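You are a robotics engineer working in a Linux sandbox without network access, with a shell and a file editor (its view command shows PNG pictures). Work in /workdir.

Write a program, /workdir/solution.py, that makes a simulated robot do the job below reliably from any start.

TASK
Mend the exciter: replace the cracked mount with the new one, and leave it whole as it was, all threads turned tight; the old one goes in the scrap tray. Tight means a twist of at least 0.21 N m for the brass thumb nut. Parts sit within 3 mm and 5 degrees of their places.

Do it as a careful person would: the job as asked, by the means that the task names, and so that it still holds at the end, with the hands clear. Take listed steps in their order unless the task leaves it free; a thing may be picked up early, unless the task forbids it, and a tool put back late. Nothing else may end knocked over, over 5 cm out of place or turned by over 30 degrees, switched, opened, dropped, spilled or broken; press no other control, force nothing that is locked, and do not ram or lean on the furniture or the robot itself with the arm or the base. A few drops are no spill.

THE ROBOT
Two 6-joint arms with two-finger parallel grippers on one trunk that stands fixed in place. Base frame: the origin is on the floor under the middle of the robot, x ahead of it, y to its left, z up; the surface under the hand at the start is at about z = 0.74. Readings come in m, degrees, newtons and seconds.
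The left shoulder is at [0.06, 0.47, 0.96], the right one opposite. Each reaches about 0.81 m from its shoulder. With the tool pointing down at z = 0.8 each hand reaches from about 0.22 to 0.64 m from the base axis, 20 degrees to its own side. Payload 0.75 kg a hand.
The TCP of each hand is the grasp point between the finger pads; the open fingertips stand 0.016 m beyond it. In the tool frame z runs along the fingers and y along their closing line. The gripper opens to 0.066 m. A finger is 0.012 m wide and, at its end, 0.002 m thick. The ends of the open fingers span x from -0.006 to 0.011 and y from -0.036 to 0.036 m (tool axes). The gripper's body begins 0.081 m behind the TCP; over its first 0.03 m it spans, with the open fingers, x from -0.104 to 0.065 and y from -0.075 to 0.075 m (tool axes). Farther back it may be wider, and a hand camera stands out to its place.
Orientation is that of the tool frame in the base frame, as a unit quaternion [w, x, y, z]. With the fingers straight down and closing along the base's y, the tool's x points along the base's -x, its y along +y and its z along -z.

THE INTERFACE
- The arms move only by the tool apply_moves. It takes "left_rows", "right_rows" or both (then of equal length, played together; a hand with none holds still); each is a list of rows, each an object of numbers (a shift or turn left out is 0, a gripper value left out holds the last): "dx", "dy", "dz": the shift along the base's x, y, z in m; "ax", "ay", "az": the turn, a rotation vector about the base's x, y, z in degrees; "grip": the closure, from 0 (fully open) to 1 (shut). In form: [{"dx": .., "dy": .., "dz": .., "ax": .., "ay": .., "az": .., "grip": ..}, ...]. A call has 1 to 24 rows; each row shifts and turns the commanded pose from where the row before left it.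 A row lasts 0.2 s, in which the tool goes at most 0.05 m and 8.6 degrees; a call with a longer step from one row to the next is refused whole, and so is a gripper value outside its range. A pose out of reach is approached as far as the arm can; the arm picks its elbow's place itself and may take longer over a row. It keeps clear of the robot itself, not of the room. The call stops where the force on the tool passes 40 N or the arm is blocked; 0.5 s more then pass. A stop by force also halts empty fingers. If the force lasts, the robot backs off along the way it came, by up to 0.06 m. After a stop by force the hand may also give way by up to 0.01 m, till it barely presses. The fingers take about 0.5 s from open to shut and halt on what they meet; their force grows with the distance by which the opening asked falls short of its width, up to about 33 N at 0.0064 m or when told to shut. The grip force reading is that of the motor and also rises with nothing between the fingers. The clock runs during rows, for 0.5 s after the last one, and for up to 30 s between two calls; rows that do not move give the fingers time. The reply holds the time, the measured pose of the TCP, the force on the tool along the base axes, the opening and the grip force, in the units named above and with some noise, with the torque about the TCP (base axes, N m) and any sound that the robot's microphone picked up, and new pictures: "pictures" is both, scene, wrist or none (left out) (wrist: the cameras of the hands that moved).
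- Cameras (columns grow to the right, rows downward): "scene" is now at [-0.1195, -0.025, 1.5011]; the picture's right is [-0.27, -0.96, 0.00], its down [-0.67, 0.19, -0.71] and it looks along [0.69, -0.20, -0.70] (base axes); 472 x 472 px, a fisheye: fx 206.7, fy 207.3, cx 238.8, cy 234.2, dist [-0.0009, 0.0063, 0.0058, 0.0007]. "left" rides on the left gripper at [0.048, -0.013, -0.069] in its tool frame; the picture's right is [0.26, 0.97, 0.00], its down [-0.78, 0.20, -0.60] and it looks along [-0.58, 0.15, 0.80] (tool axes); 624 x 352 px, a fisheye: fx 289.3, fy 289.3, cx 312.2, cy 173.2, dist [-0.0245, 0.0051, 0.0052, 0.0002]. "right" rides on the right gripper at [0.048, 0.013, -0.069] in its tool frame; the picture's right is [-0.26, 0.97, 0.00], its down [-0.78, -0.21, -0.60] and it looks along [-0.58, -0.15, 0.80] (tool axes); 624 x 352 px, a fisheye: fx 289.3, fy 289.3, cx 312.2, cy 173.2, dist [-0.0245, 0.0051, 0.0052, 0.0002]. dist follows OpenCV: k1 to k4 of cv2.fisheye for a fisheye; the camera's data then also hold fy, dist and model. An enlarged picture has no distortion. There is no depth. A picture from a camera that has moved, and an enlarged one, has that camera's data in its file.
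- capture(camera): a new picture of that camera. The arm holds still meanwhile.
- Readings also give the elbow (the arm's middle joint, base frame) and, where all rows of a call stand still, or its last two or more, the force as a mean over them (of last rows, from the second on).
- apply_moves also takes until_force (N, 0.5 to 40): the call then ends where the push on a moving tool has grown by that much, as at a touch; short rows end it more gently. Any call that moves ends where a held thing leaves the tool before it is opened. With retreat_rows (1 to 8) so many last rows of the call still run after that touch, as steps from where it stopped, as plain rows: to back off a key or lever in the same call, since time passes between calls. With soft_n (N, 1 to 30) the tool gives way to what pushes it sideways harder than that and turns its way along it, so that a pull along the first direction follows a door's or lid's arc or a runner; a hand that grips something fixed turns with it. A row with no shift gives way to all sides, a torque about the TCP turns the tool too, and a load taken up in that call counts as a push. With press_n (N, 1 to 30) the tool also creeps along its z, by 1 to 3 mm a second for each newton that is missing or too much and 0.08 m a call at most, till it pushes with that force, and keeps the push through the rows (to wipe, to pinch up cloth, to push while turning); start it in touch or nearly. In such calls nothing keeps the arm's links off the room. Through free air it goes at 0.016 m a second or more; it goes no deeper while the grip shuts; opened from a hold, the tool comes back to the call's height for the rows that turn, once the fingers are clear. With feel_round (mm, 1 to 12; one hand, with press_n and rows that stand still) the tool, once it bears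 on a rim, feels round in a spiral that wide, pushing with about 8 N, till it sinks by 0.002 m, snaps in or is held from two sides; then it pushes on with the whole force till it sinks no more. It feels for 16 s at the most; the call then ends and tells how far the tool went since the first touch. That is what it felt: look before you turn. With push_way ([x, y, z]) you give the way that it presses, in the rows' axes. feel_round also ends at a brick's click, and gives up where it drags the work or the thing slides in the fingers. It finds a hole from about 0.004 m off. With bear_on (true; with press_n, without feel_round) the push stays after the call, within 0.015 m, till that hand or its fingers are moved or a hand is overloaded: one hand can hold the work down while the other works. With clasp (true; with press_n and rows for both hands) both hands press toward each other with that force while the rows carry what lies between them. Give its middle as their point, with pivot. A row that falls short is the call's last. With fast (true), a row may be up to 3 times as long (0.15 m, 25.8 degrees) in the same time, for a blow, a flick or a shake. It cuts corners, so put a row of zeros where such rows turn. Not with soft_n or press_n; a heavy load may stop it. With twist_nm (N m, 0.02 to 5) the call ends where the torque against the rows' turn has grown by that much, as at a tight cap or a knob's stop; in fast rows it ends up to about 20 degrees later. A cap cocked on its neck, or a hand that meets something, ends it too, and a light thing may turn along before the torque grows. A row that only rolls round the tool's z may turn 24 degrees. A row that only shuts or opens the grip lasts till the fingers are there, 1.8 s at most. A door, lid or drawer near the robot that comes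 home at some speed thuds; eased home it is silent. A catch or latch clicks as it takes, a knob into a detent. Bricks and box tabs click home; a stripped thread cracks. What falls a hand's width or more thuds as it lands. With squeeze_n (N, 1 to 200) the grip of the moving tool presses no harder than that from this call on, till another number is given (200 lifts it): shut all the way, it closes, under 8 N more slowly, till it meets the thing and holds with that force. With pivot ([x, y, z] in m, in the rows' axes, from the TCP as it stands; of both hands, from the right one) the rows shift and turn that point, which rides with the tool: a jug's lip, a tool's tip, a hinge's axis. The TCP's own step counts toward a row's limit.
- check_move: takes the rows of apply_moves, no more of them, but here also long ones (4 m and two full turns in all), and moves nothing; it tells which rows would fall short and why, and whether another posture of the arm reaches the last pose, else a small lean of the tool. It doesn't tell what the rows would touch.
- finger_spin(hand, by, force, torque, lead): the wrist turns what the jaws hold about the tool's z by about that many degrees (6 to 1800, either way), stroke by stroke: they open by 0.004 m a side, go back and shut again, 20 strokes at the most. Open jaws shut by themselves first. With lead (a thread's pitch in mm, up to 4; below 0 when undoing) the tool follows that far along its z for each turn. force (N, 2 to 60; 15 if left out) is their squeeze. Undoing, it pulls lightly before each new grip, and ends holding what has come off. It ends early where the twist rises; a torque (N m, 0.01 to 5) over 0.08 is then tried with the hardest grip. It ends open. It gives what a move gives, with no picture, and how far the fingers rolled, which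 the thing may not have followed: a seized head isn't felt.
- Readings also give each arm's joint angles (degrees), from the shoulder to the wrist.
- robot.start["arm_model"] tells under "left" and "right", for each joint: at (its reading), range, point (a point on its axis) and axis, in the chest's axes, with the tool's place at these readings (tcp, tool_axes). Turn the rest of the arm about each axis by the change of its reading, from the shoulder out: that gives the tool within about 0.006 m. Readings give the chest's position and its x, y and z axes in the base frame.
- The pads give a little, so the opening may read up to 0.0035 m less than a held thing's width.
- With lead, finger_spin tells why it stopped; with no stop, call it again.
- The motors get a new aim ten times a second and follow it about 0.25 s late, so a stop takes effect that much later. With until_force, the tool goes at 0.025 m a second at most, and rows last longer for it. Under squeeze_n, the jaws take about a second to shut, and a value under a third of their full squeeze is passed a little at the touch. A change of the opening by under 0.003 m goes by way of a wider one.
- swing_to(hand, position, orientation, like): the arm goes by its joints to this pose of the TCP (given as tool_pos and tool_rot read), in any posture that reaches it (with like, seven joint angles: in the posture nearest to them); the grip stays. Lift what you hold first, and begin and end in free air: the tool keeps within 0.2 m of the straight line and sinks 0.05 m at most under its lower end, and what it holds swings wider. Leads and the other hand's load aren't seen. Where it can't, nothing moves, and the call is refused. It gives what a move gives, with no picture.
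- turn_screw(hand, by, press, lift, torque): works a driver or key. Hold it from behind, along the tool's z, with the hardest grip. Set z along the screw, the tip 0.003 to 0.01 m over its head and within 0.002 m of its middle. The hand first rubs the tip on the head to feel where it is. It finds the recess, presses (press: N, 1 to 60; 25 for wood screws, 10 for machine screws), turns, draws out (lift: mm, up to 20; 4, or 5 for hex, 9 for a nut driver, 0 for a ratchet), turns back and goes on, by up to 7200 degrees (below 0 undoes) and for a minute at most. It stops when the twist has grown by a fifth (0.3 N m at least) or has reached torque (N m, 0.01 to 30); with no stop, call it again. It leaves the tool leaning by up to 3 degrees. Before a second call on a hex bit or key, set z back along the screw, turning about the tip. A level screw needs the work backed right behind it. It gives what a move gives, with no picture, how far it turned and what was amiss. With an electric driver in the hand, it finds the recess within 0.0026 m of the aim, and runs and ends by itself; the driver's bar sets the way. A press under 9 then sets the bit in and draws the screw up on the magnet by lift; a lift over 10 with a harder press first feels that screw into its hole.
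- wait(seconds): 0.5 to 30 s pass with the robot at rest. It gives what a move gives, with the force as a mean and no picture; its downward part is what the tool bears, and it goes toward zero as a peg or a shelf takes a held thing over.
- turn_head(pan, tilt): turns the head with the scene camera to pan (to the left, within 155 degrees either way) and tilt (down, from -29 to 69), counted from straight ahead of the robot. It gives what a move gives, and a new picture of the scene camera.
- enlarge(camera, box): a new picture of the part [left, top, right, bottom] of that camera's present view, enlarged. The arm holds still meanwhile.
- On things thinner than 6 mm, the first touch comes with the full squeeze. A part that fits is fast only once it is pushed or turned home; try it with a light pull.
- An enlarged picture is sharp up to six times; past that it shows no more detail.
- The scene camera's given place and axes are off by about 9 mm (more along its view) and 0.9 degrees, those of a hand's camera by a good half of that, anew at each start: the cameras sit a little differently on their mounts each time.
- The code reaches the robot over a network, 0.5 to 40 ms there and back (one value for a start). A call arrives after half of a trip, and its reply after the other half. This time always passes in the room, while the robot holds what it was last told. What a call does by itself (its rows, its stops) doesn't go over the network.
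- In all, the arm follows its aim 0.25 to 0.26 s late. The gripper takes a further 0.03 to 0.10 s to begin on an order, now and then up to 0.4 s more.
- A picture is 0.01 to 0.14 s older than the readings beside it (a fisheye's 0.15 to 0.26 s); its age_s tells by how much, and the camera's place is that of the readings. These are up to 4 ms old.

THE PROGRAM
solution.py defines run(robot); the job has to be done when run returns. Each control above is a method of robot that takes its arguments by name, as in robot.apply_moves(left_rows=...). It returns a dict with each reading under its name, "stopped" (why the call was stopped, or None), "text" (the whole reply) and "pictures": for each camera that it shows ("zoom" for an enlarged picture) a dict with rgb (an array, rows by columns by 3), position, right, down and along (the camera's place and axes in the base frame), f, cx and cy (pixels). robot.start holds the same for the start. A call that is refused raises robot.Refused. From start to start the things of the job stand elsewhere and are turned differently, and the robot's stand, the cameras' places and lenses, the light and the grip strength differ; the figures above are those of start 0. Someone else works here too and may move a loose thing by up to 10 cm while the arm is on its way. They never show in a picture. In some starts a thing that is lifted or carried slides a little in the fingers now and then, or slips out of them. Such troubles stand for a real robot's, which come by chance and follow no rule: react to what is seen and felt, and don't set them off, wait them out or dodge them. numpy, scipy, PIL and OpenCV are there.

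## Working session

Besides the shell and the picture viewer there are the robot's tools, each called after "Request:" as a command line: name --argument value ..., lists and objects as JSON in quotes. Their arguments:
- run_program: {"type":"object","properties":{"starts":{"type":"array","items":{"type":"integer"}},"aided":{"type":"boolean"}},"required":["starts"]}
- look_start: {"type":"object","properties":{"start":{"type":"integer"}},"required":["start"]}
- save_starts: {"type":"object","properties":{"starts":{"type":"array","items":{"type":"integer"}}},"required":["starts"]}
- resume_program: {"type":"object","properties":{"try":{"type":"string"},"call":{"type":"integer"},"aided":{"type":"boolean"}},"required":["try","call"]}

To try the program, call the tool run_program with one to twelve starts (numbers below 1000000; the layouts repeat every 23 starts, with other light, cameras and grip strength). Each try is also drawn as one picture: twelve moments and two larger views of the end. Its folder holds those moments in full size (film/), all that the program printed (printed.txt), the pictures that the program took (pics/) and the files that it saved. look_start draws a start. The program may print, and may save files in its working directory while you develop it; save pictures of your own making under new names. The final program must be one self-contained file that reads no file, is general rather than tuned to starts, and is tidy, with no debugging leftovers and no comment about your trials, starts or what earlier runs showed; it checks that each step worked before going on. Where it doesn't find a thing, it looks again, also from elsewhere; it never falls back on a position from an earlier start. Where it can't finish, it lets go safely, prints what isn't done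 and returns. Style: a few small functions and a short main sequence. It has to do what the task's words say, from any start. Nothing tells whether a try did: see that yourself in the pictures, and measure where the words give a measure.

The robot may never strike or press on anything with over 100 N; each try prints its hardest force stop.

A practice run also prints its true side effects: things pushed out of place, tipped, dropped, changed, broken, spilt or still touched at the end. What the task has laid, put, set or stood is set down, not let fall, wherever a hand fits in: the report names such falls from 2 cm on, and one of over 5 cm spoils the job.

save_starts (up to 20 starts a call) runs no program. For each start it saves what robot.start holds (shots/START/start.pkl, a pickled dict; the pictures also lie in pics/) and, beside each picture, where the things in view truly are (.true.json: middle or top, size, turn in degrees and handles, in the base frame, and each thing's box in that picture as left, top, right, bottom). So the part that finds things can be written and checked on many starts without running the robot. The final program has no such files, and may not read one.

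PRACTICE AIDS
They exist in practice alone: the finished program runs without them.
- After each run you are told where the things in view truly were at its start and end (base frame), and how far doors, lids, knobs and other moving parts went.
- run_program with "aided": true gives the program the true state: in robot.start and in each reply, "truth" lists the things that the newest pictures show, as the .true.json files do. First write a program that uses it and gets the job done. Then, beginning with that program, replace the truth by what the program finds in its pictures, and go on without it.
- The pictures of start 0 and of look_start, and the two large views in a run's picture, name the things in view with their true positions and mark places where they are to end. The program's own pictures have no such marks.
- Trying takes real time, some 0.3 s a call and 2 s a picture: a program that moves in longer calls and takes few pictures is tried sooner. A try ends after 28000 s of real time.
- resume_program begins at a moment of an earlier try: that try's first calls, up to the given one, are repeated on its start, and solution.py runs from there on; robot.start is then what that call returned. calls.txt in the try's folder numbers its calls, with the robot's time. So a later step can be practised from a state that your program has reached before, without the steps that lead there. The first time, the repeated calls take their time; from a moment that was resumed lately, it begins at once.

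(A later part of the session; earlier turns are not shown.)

```bash
cd /workdir/dev; wc -l p*.py; cat p1_geom.py p2_view.py
```

```text
   98 p1_geom.py
  148 p2_view.py
   62 p3_parts.py
  264 p4_hand.py
  307 p5_scene.py
  127 p6_plan.py
  439 p7_work.py
   15 plat.py
   17 plot.py
 1477 total
"""Mend the exciter: take it apart, swap the cracked mount for the new one and put it together again.

Things are found by fitting the edges of their shapes to the pictures. The arms read their poses only roughly, so each
hand corrects its own from what its camera sees of the things that are already known. Every step is checked in a
picture or by the twist on the wrist, and is tried again where it has not worked.
"""
from collections import namedtuple
from contextlib import suppress
from operator import itemgetter

import cv2
import numpy as np
from scipy.spatial import ConvexHull
from scipy.spatial.transform import Rotation

# ---------------------------------------------------------------- poses (4 x 4, metres and degrees)


def turn(vector):
    return Rotation.from_rotvec(vector, degrees=True).as_matrix()


def angles(matrix):
    return Rotation.from_matrix(matrix[:3, :3]).as_rotvec(degrees=True)


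def pose(place=(0, 0, 0), axes=np.eye(3)):
    matrix = np.eye(4)
    matrix[:3, :3], matrix[:3, 3] = axes, place
    return matrix


def carry(frame, points):
    return np.asarray(points) @ frame[:3, :3].T + frame[:3, 3]


def nudged(frame, step):
    """The frame shifted by step[:3] and turned about its origin by step[3:], both in the outer axes."""
    return pose(frame[:3, 3] + step[:3], turn(step[3:]) @ frame[:3, :3])


def raised(frame, height):
    return pose(frame[:3, 3] + [0, 0, height], frame[:3, :3])


def heading_of(vector):
    return np.degrees(np.arctan2(vector[1], vector[0]))


def tilt_of(frame):
    return np.degrees(np.arccos(np.clip(frame[2, 2], -1, 1)))


def offset(frame, origin):
    """The step that takes origin to frame."""
    return np.r_[frame[:3, 3] - origin[:3, 3], angles(frame[:3, :3] @ origin[:3, :3].T)]


inv, norm, first = np.linalg.inv, np.linalg.norm, itemgetter(0)


class Solid:
    """A convex piece of a thing, given by its corners. A drawn one shows its edges, a firm one is in the way."""

    def __init__(self, corners, drawn=True, firm=True):
        hull = ConvexHull(corners)
        self.drawn, self.firm = drawn, firm
        self.planes, face = np.unique(hull.equations.round(6) + 0.0, axis=0, return_inverse=True)
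        edges = [(*np.delete(simplex, k), face[i], face[j]) for i, simplex in enumerate(hull.simplices)
                 for k, j in enumerate(hull.neighbors[i]) if face[i] < face[j]]
        edges = np.array(edges)
        self.ends, self.sides = hull.points[edges[:, :2]], edges[:, 2:]
        self.sharp = np.einsum("ij,ij->i", *self.planes[self.sides.T, :3]) < 0.8

    def outline(self, eye):
        """The edges that face the eye: the silhouette and the creases."""
        facing = (self.planes @ np.r_[eye, 1] > 0)[self.sides].sum(1)
        return self.ends[(facing == 1) | (facing == 2) & self.sharp]

    def hides(self, eye, points, skin=0.0003):
        start = self.planes @ np.r_[eye, 1] + skin
        slope = (points - eye) @ self.planes[:, :3].T
        cross = -start / np.where(np.abs(slope) < 1e-12, 1e-12, slope)
        enter = np.where(slope < 0, cross, 0).max(1)
        return enter < np.where(slope >= 0, cross, 1).min(1).clip(max=1)


def box(x, y, low, high, at=(0, 0), rounded=0, **kind):
    arc = rounded * (1 - np.array([(1, 0), (0.866, 0.5), (0.5, 0.866), (0, 1)]))
    return Solid([(at[0] + a * (x / 2 - dx), at[1] + b * (y / 2 - dy), z)
                  for a in (-1, 1) for b in (-1, 1) for dx, dy in arc for z in (low, high)], **kind)


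def lathe(*rings, at=(0, 0), lying=None):
    """A round solid through rings of (radius, height); lying puts its axis along y at that height."""
    spoke = np.linspace(0, 2 * np.pi, 32, endpoint=False)
    points = np.array([(at[0] + r * np.cos(a), at[1] + r * np.sin(a), h) for r, h in rings for a in spoke])
    return Solid(points if lying is None else points[:, [0, 2, 1]] + [0, 0, lying])


class View:
    """One picture, with its lens and its edges."""

    def __init__(self, picture):
        self.rgb, self.screens, self.share = picture["rgb"], [], 0
        self.focal = np.array([picture["f"], picture.get("fy", picture["f"])])
        self.centre, self.dist = np.array([picture["cx"], picture["cy"]]), picture.get("dist")
        axes = np.array([picture["right"], picture["down"], picture["along"]]).T
        self.pose = pose(picture["position"], Rotation.from_matrix(axes).as_matrix())
        self.lab = cv2.cvtColor(self.rgb.astype(np.float32) / 255, cv2.COLOR_RGB2Lab)
        smooth = cv2.GaussianBlur(self.lab, (0, 0), 0.8)
        gx, gy = cv2.Sobel(smooth, -1, 1, 0, scale=0.125), cv2.Sobel(smooth, -1, 0, 1, scale=0.125)
        self.slopes = np.dstack([gx, gy])
        field = np.dstack([(gx * gx - gy * gy).sum(2), 2 * (gx * gy).sum(2)])
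        self.field = field / (norm(field, axis=2, keepdims=True) + 3.0 ** 2)

    def project(self, points):
        """Pixels of points given in the camera's frame."""
        flat, depth = points[..., :2], points[..., 2:]
        if self.dist is None:
            return flat / np.maximum(depth, 1e-4) * self.focal + self.centre
        radius = norm(flat, axis=-1, keepdims=True) + 1e-12
        theta = np.arctan2(radius, depth)
        return flat / radius * theta * np.polyval([*self.dist[::-1], 1], theta ** 2) * self.focal + self.centre

    def sample(self, image, pixels):
        pixels = np.float32(pixels)
        return cv2.remap(image, pixels[..., 0], pixels[..., 1], cv2.INTER_LINEAR)

    def contour(self, things, screens=(), spacing=3.0):
        """Points and directions along the visible edges of things, a list of (solids, frame)."""
        eye, points, ways = self.pose[:3, 3], [], []
        for solids, frame in things:
            ends = carry(frame, np.vstack([s.outline(carry(inv(frame), eye)) for s in solids if s.drawn]))
            span = ends[:, 1] - ends[:, 0]
            sight = ends.mean(1) - eye
            seen = norm(np.cross(span, sight), axis=1) / (sight ** 2).sum(1) * self.focal[0]
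            mark = np.arange(0.5, seen.sum() / spacing) * spacing
            edge = np.searchsorted(np.cumsum(seen), mark)
            points.append(ends[edge, 1] - span[edge] * ((np.cumsum(seen)[edge] - mark) / seen[edge])[:, None])
            ways.append(span[edge] / norm(span[edge], axis=1, keepdims=True))
        points, ways = np.vstack(points), np.vstack(ways)
        local = carry(inv(self.pose), points)
        pixels = self.project(local)
        keep = (pixels > 3).all(1) & (pixels < np.array(self.rgb.shape[1::-1]) - 4).all(1)
        keep &= local[:, 2] > 0.5 * norm(local, axis=1)
        points, ways = points[keep], ways[keep]
        for solids, frame in [*things, *screens]:
            back = inv(frame)
            for solid in [solid for solid in solids if solid.firm]:
                keep = ~solid.hides(carry(back, eye), carry(back, points))
                points, ways = points[keep], ways[keep]
        return points, ways

    def flow(self, points, ways, pivot):
        """Pixels of edge points, the edges' normals, and how the pixels move with a step about the pivot."""
        back = inv(self.pose)
        pixels = self.project(carry(back, points))
        shift = np.stack([self.project(carry(back, points + 1e-5 * e)) - pixels for e in np.eye(3)], -1) / 1e-5
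        along = np.einsum("nij,nj->ni", shift, ways)
        normals = along[:, ::-1] * [1, -1] / norm(along, axis=1, keepdims=True)
        return pixels, normals, np.concatenate([shift, np.radians(np.cross((points - pivot)[:, None], shift))], 2)

    def support(self, field, pixels, normals):
        """For each row of pixels, how well the edges there agree with these normals."""
        double = np.c_[normals[:, 0] ** 2 - normals[:, 1] ** 2, 2 * normals.prod(1)]
        return self.sample(field, pixels).reshape(len(pixels), -1) @ double.ravel() / len(normals)

    def unexplained(self, things, blur):
        """The edges that do not belong to these things."""
        field = self.field.copy()
        for pixel in self.project(carry(inv(self.pose), self.contour(things, spacing=1.5)[0])) if things else []:
            cv2.circle(field, pixel.round().astype(int).tolist(), 2, (0, 0), -1)
        return cv2.GaussianBlur(field, (0, 0), blur)

    def scan(self, field, things, frame, places):
        """The place, among these, where things that ride on a frame lie best on edges: its score and the frame."""
        points, ways = self.contour([(solids, frame @ place) for solids, place in things])
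        if len(points) < 12:
            return 0, frame
        points, ways = points[::len(points) // 70 + 1], ways[::len(points) // 70 + 1]
        shifts = places - frame[:3, 3] * [1, 1, 0]
        pixels = self.project(carry(inv(self.pose), points + shifts[:, None]))
        scores = self.support(field, pixels, self.flow(points, ways, frame[:3, 3])[1])
        return scores.max(), pose(shifts[scores.argmax()]) @ frame

    def search(self, pixels, normals, motion, spread):
        """The step, within about spread, that lays most of the contour on edges."""
        rng = np.random.default_rng(0)
        motion = motion @ spread
        steps = rng.normal(size=(3000, 6))
        steps[0] = 0
        across = np.einsum("ni,nij->nj", normals, motion)
        reach = np.sqrt((across ** 2).sum(1).mean())
        blur = max(reach / 3, 1.5)
        while True:
            field = cv2.GaussianBlur(self.field, (0, 0), blur)
            shape = np.linalg.cholesky(inv(across.T @ across / len(across) / blur ** 2 + 4 * np.eye(6)))
            for _ in range(4):
                moved = pixels + (steps @ motion.reshape(-1, 6).T).reshape(len(steps), -1, 2)
                score = self.support(field, moved, normals) * (1 - 0.01 * (steps ** 2).sum(1))
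                best = steps[np.argsort(-score)[:60]]
                steps = np.vstack([best, np.repeat(best, 10, 0) + rng.normal(size=(600, 6)) @ shape.T * 0.5])
            if blur <= 1.5:
                return spread @ best[0]
            blur = max(blur / 1.7, 1.5)

    def nearest_edges(self, pixels, normals, reach):
        """How far along each normal the nearest clear edge lies, and how clear it is (0 to 1)."""
        marks = np.arange(-reach - 1, reach + 1.1, 0.5)
        line = pixels[:, None] + marks[:, None] * normals[:, None]
        slope = sum(self.sample(self.slopes[..., 3 * k:3 * k + 3], line) * normals[:, None, None, k] for k in (0, 1))
        size = norm(slope, axis=2)
        left, middle, right = size[:, :-2], size[:, 1:-1], size[:, 2:]
        merit = np.sqrt(middle) * ((middle > left) & (middle >= right)) * np.exp(-(marks[1:-1] / reach) ** 2)
        rows, peak = np.arange(len(pixels)), merit.argmax(1)
        left, middle, right = left[rows, peak], middle[rows, peak], right[rows, peak]
        finer = 0.25 * (right - left) / np.maximum(2 * middle - left - right, 1e-6)
        return marks[peak + 1] + finer.clip(-0.3, 0.3), (merit.max(1) > 0) * middle ** 2 / (middle ** 2 + 1.5 ** 2)

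    def fit(self, things, frame, spread, screens=()):
        """Where things that ride on one frame are: the frame, its covariance and the share of matching edges.

        The frame is sought within spread: six standard deviations, or a matrix of them.
        """
        spread = np.diag(spread) if np.ndim(spread) == 1 else spread
        guess, information, share = frame, inv(spread @ spread.T), 0.0
        prior = information
        for reach in (None, None, 4, 3, 2, 2):
            points, ways = self.contour([(solids, frame @ place) for solids, place in things], screens)
            if len(points) < 12:
                return guess, inv(prior), 0.0
            pixels, normals, motion = self.flow(points, ways, frame[:3, 3])
            if reach is None:
                some = slice(None, None, len(points) // 300 + 1)
                width = spread if frame is guess else spread / 4
                frame = nudged(frame, self.search(pixels[some], normals[some], motion[some], width))
                continue
            miss, clear = self.nearest_edges(pixels, normals, reach)
            across, step = np.einsum("ni,nij->nj", normals, motion), np.zeros(6)
            for _ in range(6):
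                match = clear / (1 + ((miss - across @ step) / (0.3 * reach)) ** 2) ** 2
                information = across.T * (0.5 * match) @ across + prior
                step = np.linalg.solve(information, across.T @ (0.5 * match * miss) - prior @ offset(frame, guess))
            frame, share = nudged(frame, step), np.mean(clear * (np.abs(miss - across @ step) < 1))
        return frame, inv(information), share
```

```bash
cd /workdir/dev; cat p3_parts.py p4_hand.py
```

```text
# ---------------------------------------------------------------- shapes, each standing on its own origin

def finger(side):
    """The wedge at the end of a finger and the rest of it, with the inner face of the tip at y = 0."""
    wedge = [(-2.6, 0, 16), (7.6, 0, 16), (-2.6, 2.2, 16), (7.2, 2.2, 16),
             (-18.4, 4.4, -28.7), (16, 4.4, -28.7), (-18.4, 20.7, -28.7), (16.4, 20.7, -28.7)]
    root = [(x, y, z) for z, xs, ys in ((-26, (-19, 17), (3, 21)), (-45, (-26, 30), (4, 28)), (-80, (-28, 30), (4, 28)))
            for x in xs for y in ys]
    scale = np.array([1, side, 1]) / 1000
    return [Solid(wedge * scale), Solid(root * scale, drawn=False)]


def bore(height, y=0):
    return lathe((0.0045, 0), (0.0045, height), at=(0, y))


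FINGERS = {side: finger(side) for side in (1, -1)}
STUDS = {"left": 0.078, "right": -0.078}
STUD_TOP, UNDER_THREAD = 0.079, 0.054
SEATS = {"mount": 0.014, "platform": 0.038, "bush": 0.046, "nut": 0.061}
ROUND = {"mount": 0.024, "bush": 0.015, "nut": 0.015}
SHAPES = {
    "board": [box(0.27, 0.66, -0.012, 0, at=(0.035, 0))],
    "bed": [box(0.1, 0.23, 0, 0.0136)],
    "studs": [lathe((0.004, 0.014), (0.004, 0.0778), (0.003, STUD_TOP), at=(0, y)) for y in STUDS.values()],
    "nut": [lathe((0.008, 0), (0.008, 0.005)), lathe((0.0148, 0.005), (0.0148, 0.015)), bore(0.015)],
    "bush": [lathe((0.015, 0), (0.015, 0.015)), bore(0.015)],
    "mount": [lathe((0.02, 0), (0.02, 0.024)), bore(0.024)],
    "platform": [box(0.052, 0.2, 0, 0.008), *[bore(0.008, y) for y in STUDS.values()], box(0.03, 0.034, 0.008, 0.018),
                 lathe((0.019, -0.022), (0.021, -0.02), (0.021, 0.02), (0.019, 0.022), lying=0.034),
                 lathe((0.012, -0.032), (0.012, 0.032), lying=0.028)],
    "tray": [box(0.1, 0.12, 0.0297, 0.03, rounded=0.0075, firm=False), box(0.094, 0.114, 0, 0.004, drawn=False),
             *[box(0.003, 0.11, 0, 0.03, at=(x, 0), drawn=False) for x in (-0.0485, 0.0485)],
             *[box(0.09, 0.003, 0, 0.03, at=(0, y), drawn=False) for y in (-0.0585, 0.0585)]],
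}


class Part:
    """A thing with its place on whatever carries it: the bed, a hand or, with None, the bench."""

    def __init__(self, name, place, on=None):
        self.name, self.kind, self.place, self.on = name, name.split()[-1], place, on
        self.faint, self.gripped = False, None

    def frame(self):
        return self.place if self.on is None else self.on.frame() @ self.place

    def set(self, frame, on):
        self.place, self.on = frame if on is None else inv(on.frame()) @ frame, on

    def thing(self):
        return SHAPES[self.kind], self.frame()

    def corners(self, frame):
        return carry(frame, np.vstack([solid.ends.reshape(-1, 3) for solid in SHAPES[self.kind]]))

    def distance(self, points):
        """How far the points are from it at least; below zero inside it."""
        local = carry(inv(self.frame()), points)
        return np.min([(local @ s.planes[:, :3].T + s.planes[:, 3]).max(1) for s in SHAPES[self.kind] if s.firm], 0)


# ---------------------------------------------------------------- the arms

OPEN = 0.066
TIP = np.array([0.002, 0, 0.016])
DOWN = np.diag([-1.0, 1.0, -1.0])
SAG = np.array([0, -1.7, -0.65, 0, 0, 0])
FRICTION = np.array([0.12, 1.45, 0.5, 0.2, 0.35, 0.4])
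LOAD = np.array([0, -0.8, -0.5, 0, 0, 0])
# An arm's errors: those of its six joints, of its base's pose and of its tool's pose.
DOUBT = [1, 0.7, 0.7, 2.5, 2.5, 3.5] + [0.015, 0.015, 0.012, 0.1, 0.1, 1.5] + [0.0008] * 3 + [0.3] * 3
DRIFT = [0] * 6 + [0.0004] * 3 + [0] * 6 + [0.05] * 3
JOINTS, NO_SHOULDER, LIGHT = [0, 1, 2, 3, 4, 5], [0, 2, 3, 4, 5], [0, 3, 4, 5]


class Hand:
    """One arm. Its poses are in the bed's frame, corrected by what its camera has seen."""

    def __init__(self, robot, side, base):
        self.robot, self.side, self.base = robot, side, base
        model, chest = robot.start["arm_model"][side], np.array(robot.start["chest position"])
        self.used = np.any(model["axis"], axis=1)
        self.home, self.pivots = np.array(model["at"])[self.used], np.array(model["point"])[self.used] + chest
        self.axes = np.array(model["axis"])[self.used]
        self.axes /= norm(self.axes, axis=1, keepdims=True)
        self.tool = pose(model["tcp"] + chest, Rotation.from_matrix(np.transpose(model["tool_axes"])).as_matrix())
        self.error, self.doubt = np.zeros(18), np.diag(np.square(DOUBT))
        self.sag, self.friction, self.load = SAG.copy(), FRICTION.copy(), None
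        self.read(robot.start)
        self.order, self.synced, self.camera = self.reading, False, None

    def chain(self, joints):
        """The tool's pose at these joint angles, and its step for a degree of each joint."""
        link, axes, pivots = np.eye(4), [], []
        for axis, pivot, matrix in zip(self.axes, self.pivots, turn(self.axes * (joints - self.home)[:, None])):
            axes.append(link[:3, :3] @ axis)
            pivots.append(carry(link, pivot))
            link = link @ pose(pivot - matrix @ pivot, matrix)
        tool = link @ self.tool
        return tool, np.vstack([np.radians(np.cross(axes, tool[:3, 3] - np.array(pivots))).T, np.transpose(axes)])

    def solve(self, goal, joints, free=JOINTS):
        """The joint angles that come nearest to a pose; the light joints alone cannot mind its height."""
        weights, joints = np.array([1000, 1000, 1000 * (free != LIGHT), 0.3, 0.3, 1.5]), joints.copy()
        for _ in range(40):
            tool, jacobian = self.chain(joints)
            miss = offset(goal, tool) * weights
            step = np.linalg.lstsq(jacobian[:, free] * weights[:, None], miss, rcond=None)[0]
            joints[free] += step / max(1, np.abs(step).max() / 10)
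            if np.abs(step).max() < 1e-3:
                return joints
        raise Trouble(f"a pose is out of the {self.side} arm's reach")

    def frame(self, error=None):
        """Where the tool is."""
        error = self.error if error is None else error
        return nudged(self.base, error[6:12]) @ self.chain(self.joints + error[:6])[0] @ nudged(np.eye(4), error[12:])

    def joints_for(self, goal, near, free=JOINTS):
        goal = inv(nudged(self.base, self.error[6:12])) @ goal @ inv(nudged(np.eye(4), self.error[12:]))
        return self.solve(goal, near + self.error[:6], free) - self.error[:6]

    def read(self, reply):
        w, x, y, z = reply[f"{self.side}_tool_rot"]
        self.reading = pose(reply[f"{self.side}_tool_pos"], Rotation.from_quat([x, y, z, w]).as_matrix())
        self.joints = np.array(reply[f"{self.side}_joint angles"])[self.used]
        with suppress(Trouble):
            self.joints = self.solve(self.reading, self.joints)
        self.gap, self.reply = reply[f"{self.side}_finger_gap"], reply

    def lead(self, joints, ways=0):
        """The command that brings the joints to these angles from these sides, against weight and friction."""
        lag = self.sag + self.friction * ways
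        lag[1] *= abs(self.chain(joints)[1][2, 1]) / np.radians(0.6)
        return self.chain(joints + lag + (0 if self.load is None else self.load))[0]

    def learn(self, before, aim, ways):
        """Correct the sag and the friction of the joints that have moved by how far they fell short."""
        short = (aim - self.joints).clip(-1, 1) * (ways * (self.joints - before) > 0.3)
        if self.load is None:
            self.sag += 0.25 * short
            self.friction = (self.friction + 0.1 * short * ways).clip(0.5 * FRICTION, 2 * FRICTION)
        else:
            self.load += 0.4 * short

    def sync(self):
        """Give the arm a command that is exactly known, as it is not at the start or after a stop."""
        self.order = self.lead(self.joints)
        like = np.zeros(len(self.used))
        like[self.used] = self.joints
        orientation = np.roll(Rotation.from_matrix(self.order[:3, :3]).as_quat(), 1)
        self.read(self.robot.swing_to(hand=self.side, position=self.order[:3, 3].tolist(),
                                      orientation=orientation.tolist(), like=like.tolist()))
        self.synced = not self.reply["stopped"]

    def play(self, orders, **options):
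        """Command the arm through a list of poses and gaps. False if the call was stopped."""
        rows = []
        for order in orders:
            if np.ndim(order) == 0:
                rows.append({"grip": float(np.clip(1 - order / OPEN, 0, 1))})
                continue
            step = offset(order, self.order).round(7)
            rolls = norm(step[:3]) < 1e-6 and norm(np.cross(step[3:], order[:3, 2])) < 1e-3
            count = int(max(norm(step[:3]) / 0.045, norm(step[3:]) / (23 if rolls else 8.2))) + 1
            rows += [dict(zip(("dx", "dy", "dz", "ax", "ay", "az"), (step / count).tolist()))] * count
            self.order = order
        for row in range(0, len(rows), 24):
            self.read(self.robot.apply_moves(**{f"{self.side}_rows": rows[row:row + 24]}, **options))
            if self.reply["stopped"]:
                note("STOPPED", self.reply["stopped"])  # DBG
                self.order, self.synced = self.reading, False
                return False
        return True

    def move(self, goal, pace=0.025, touching=False):
        """Go straight to a pose, ending slowly.

        The shoulder moves in jerks and cannot raise a load, so the other joints stand in for it then.
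        """
        start, before = self.frame(), self.joints
        step, joints, orders = offset(goal, start), before, []
        length, left = max(norm(step[:3]), norm(step[3:]) / 280), [0]
        while left[-1] <= length:
            left.append(left[-1] + min(pace, 0.001 + 0.6 * left[-1]))
        spared = length < 0.05 and abs(self.joints_for(goal, before)[1] - before[1]) < 1.3
        for share in 1 - np.array(left[-2::-1]) / left[-1]:
            joints, last = self.joints_for(nudged(start, step * share), joints), joints
            if spared or self.load is not None and joints[1] < last[1]:
                with suppress(Trouble):
                    joints = self.joints_for(nudged(start, step * share), last, NO_SHOULDER)
            ways = np.sign((joints - last).round(2))
            orders.append(self.lead(joints, ways))
        if not self.play(orders + orders[-1:]):
            raise Trouble(f"the {self.side} hand was {self.reply['stopped']}")
        if not touching:
            self.learn(before, joints, ways)
        note('   mv', self.side[0], 'S' if spared else '-', 'short', joints - self.joints, 'ways', ways[1:3], 'dq', (self.joints - before)[1:3], 'q3 %.0f' % joints[2], 'sag', self.sag[[1, 2, 4]], 'fr', self.friction[[1, 2, 4]], 'miss', offset(goal, self.frame()) * MM, '' if self.load is None else self.load)  # DBG

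    def lift(self, height):
        """Raise the tool, drawing it in toward the shoulder where the arm would be stretched too far."""
        goal = raised(self.frame(), height)
        inward = 1.2 * max(self.stretch(goal) - 0.59, 0)
        self.move(pose(turn([0, 0, self.bearing(goal[:3, 3])]) @ [-inward, 0, 0]) @ goal)

    def settle(self, goal, across, height, tries=6):
        """Bring the tool within these distances of a pose by small steps, with the shoulder at rest."""
        extra = np.zeros(6)
        for k in range(tries):
            miss = offset(goal, self.frame())
            if norm(miss[:2]) < across and abs(miss[2]) < height:
                break
            aim = self.joints_for(goal, self.joints, LIGHT if abs(miss[2]) < height else NO_SHOULDER)
            ways = np.sign((aim - self.joints).round(1))
            self.play([self.lead(aim + extra, ways)] * 2)
            extra += 0.5 * (aim - self.joints).clip(-0.6, 0.6) * np.abs(ways)
        miss = offset(goal, self.frame())
        note('   settle', k, miss * MM)  # DBG
        return norm(miss[:2]) < 2 * across and abs(miss[2]) < 2 * height

    def feel(self, goal, twisting):
        """Bear lightly on what lies under a pose and feel round it with the light joints, till the hand sinks."""
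        extra = np.zeros(6)
        for k in range(9):
            size = max(k - 2, 0) / 3000
            step = size * np.array([np.cos(2.4 * k), np.sin(2.4 * k), 0, 0, 0, 600 * twisting * np.sin(1.3 * k)])
            above = self.frame()[2, 3] > goal[2, 3] + 0.002
            aim = self.joints_for(nudged(goal, step), self.joints, NO_SHOULDER if above else LIGHT)
            aim[2] += np.degrees(0.001 if above else 0.005) / abs(np.degrees(self.chain(aim)[1][2, 2]))
            self.play([self.lead(aim + extra, np.sign((aim - self.joints).round(1)))] * 2)
            note('   feel', k, offset(self.frame(), goal) * MM, step[:2] * 1e3, np.array(self.reply[self.side + '_contact_force']))  # DBG
            if self.frame()[2, 3] < goal[2, 3] - 0.0035:
                return
            extra[LIGHT] = (0.7 * extra + 0.5 * (aim - self.joints)).clip(-0.8, 0.8)[LIGHT]

    def relax(self):
        """Take all push off the joints, so that the arm rests where it is."""
        self.play([self.lead(self.joints)])

    def rolled(self, degrees):
        """The arm's command, turned about the hand's own axis."""
        return self.order @ pose(axes=turn([0, 0, degrees]))

    def grip(self, gap, **options):
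        self.play([gap, self.order], **options)
        return self.gap

    def fingers(self, tool):
        return [(FINGERS[side], tool @ pose((0, side * self.gap / 2, 0))) for side in (1, -1)]

    def calibrate(self):
        """Find the camera's place on the hand from the open fingers in its picture."""
        view = View(self.robot.capture(camera=self.side)["pictures"][self.side])
        view.pose = inv(self.reading) @ view.pose
        tool, _, share = view.fit(self.fingers(np.eye(4)), np.eye(4), [0.006, 0.004, 0.007, 0.3, 0.3, 0.3])
        note('cal', self.side, share)  # DBG
        if share < 0.5:
            raise Trouble(f"the {self.side} hand's camera does not show its fingers")
        self.camera = inv(tool) @ view.pose

    def picture(self):
        self.read(self.robot.apply_moves(**{f"{self.side}_rows": [{}]}, pictures="wrist"))
        view = View(self.reply["pictures"][self.side])
        view.pose, view.screens = self.frame() @ self.camera, self.fingers(self.frame())
        return view

    def register(self, view, things, screens):
        """Learn from the known things in a new picture where the hand is."""
        tool, sizes = self.frame(), np.sqrt(np.diag(self.doubt)) / 100
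        effect = np.transpose([offset(self.frame(self.error + e), tool) for e in np.diag(sizes)]) / sizes
        self.doubt += np.diag(np.square(DRIFT))
        prior = effect @ self.doubt @ effect.T
        room = np.linalg.cholesky(prior + np.diag(np.square([0.0015] * 3 + [0.4] * 3)))
        anchor = pose(tool[:3, 3])
        found, blur, share = view.fit([(solids, inv(anchor) @ frame) for solids, frame in things], anchor, room,
                                      [*view.screens, *screens])
        seen = offset(anchor @ inv(found) @ tool, tool)
        if share > 0.45:
            gain = self.doubt @ effect.T @ inv(prior + blur)
            self.error, self.doubt = self.error + gain @ seen, self.doubt - gain @ effect @ self.doubt
        view.pose, view.screens, view.share = self.frame() @ self.camera, self.fingers(self.frame()), share
        note("look", self.side, seen * MM, share)  # DBG
        return view

    def shoulder(self):
        return carry(self.base, self.pivots[1])

    def bearing(self, point):
        return heading_of(point - self.shoulder())

    def distance(self, point):
        return norm((point - self.shoulder())[..., :2], axis=-1)

    def stretch(self, tool):
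        """How far the wrist is from the shoulder."""
        return norm(carry(tool, [0, 0, -0.2]) - self.shoulder())

    def slopes(self, tool):
        """By how many degrees the upper arm rises, the wrist bends, and the forearm rolls to bend it that way."""
        arm = carry(tool, [0, 0, -0.2]) - self.shoulder()
        line, fold = np.degrees([np.arctan2(arm[2], norm(arm[:2])), np.arccos(min(norm(arm) / 0.606, 1))])
        ahead, aside, up = tool[:3, 2] @ turn([0, 0, heading_of(arm)]) @ turn([0, fold - line, 0])
        return line + fold, np.degrees(np.arccos(ahead)), abs(heading_of([-up, aside]))


class Trouble(Exception):
    """A step has not worked."""


def tool_at(point, heading, lean):
    """The tool's pose with the middle of the fingertips at a point, leaning back from a heading."""
    axes = turn([0, 0, heading]) @ turn([0, -lean, 0]) @ DOWN
    return pose(np.subtract(point, axes @ TIP), axes)


def hand_points(gap):
    """Points on the fingers, the camera and the gripper's body, in the tool's frame."""
    fingers = [(x, side * (gap * 500 + y), 16 - d) for d in (0, 8, 16, 25, 35, 45, 60) for side in (1, -1)
               for x in (-3 - 0.35 * d, 2, 8 + 0.2 * d) for y in (0.1 * d, 2 + 0.41 * d)]
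    camera = [(x, y, -55) for x in (30, 50, 70) for y in (-35, -12, 12, 35)]
    body = [(x, y, -81) for x in range(-100, 71, 17) for y in range(-75, 76, 15)]
    body += [(x, y, z) for x in (-100, 65) for y in range(-60, 61, 20) for z in range(-100, -181, -20)]
    return np.array(fingers + camera + body) / 1000
```

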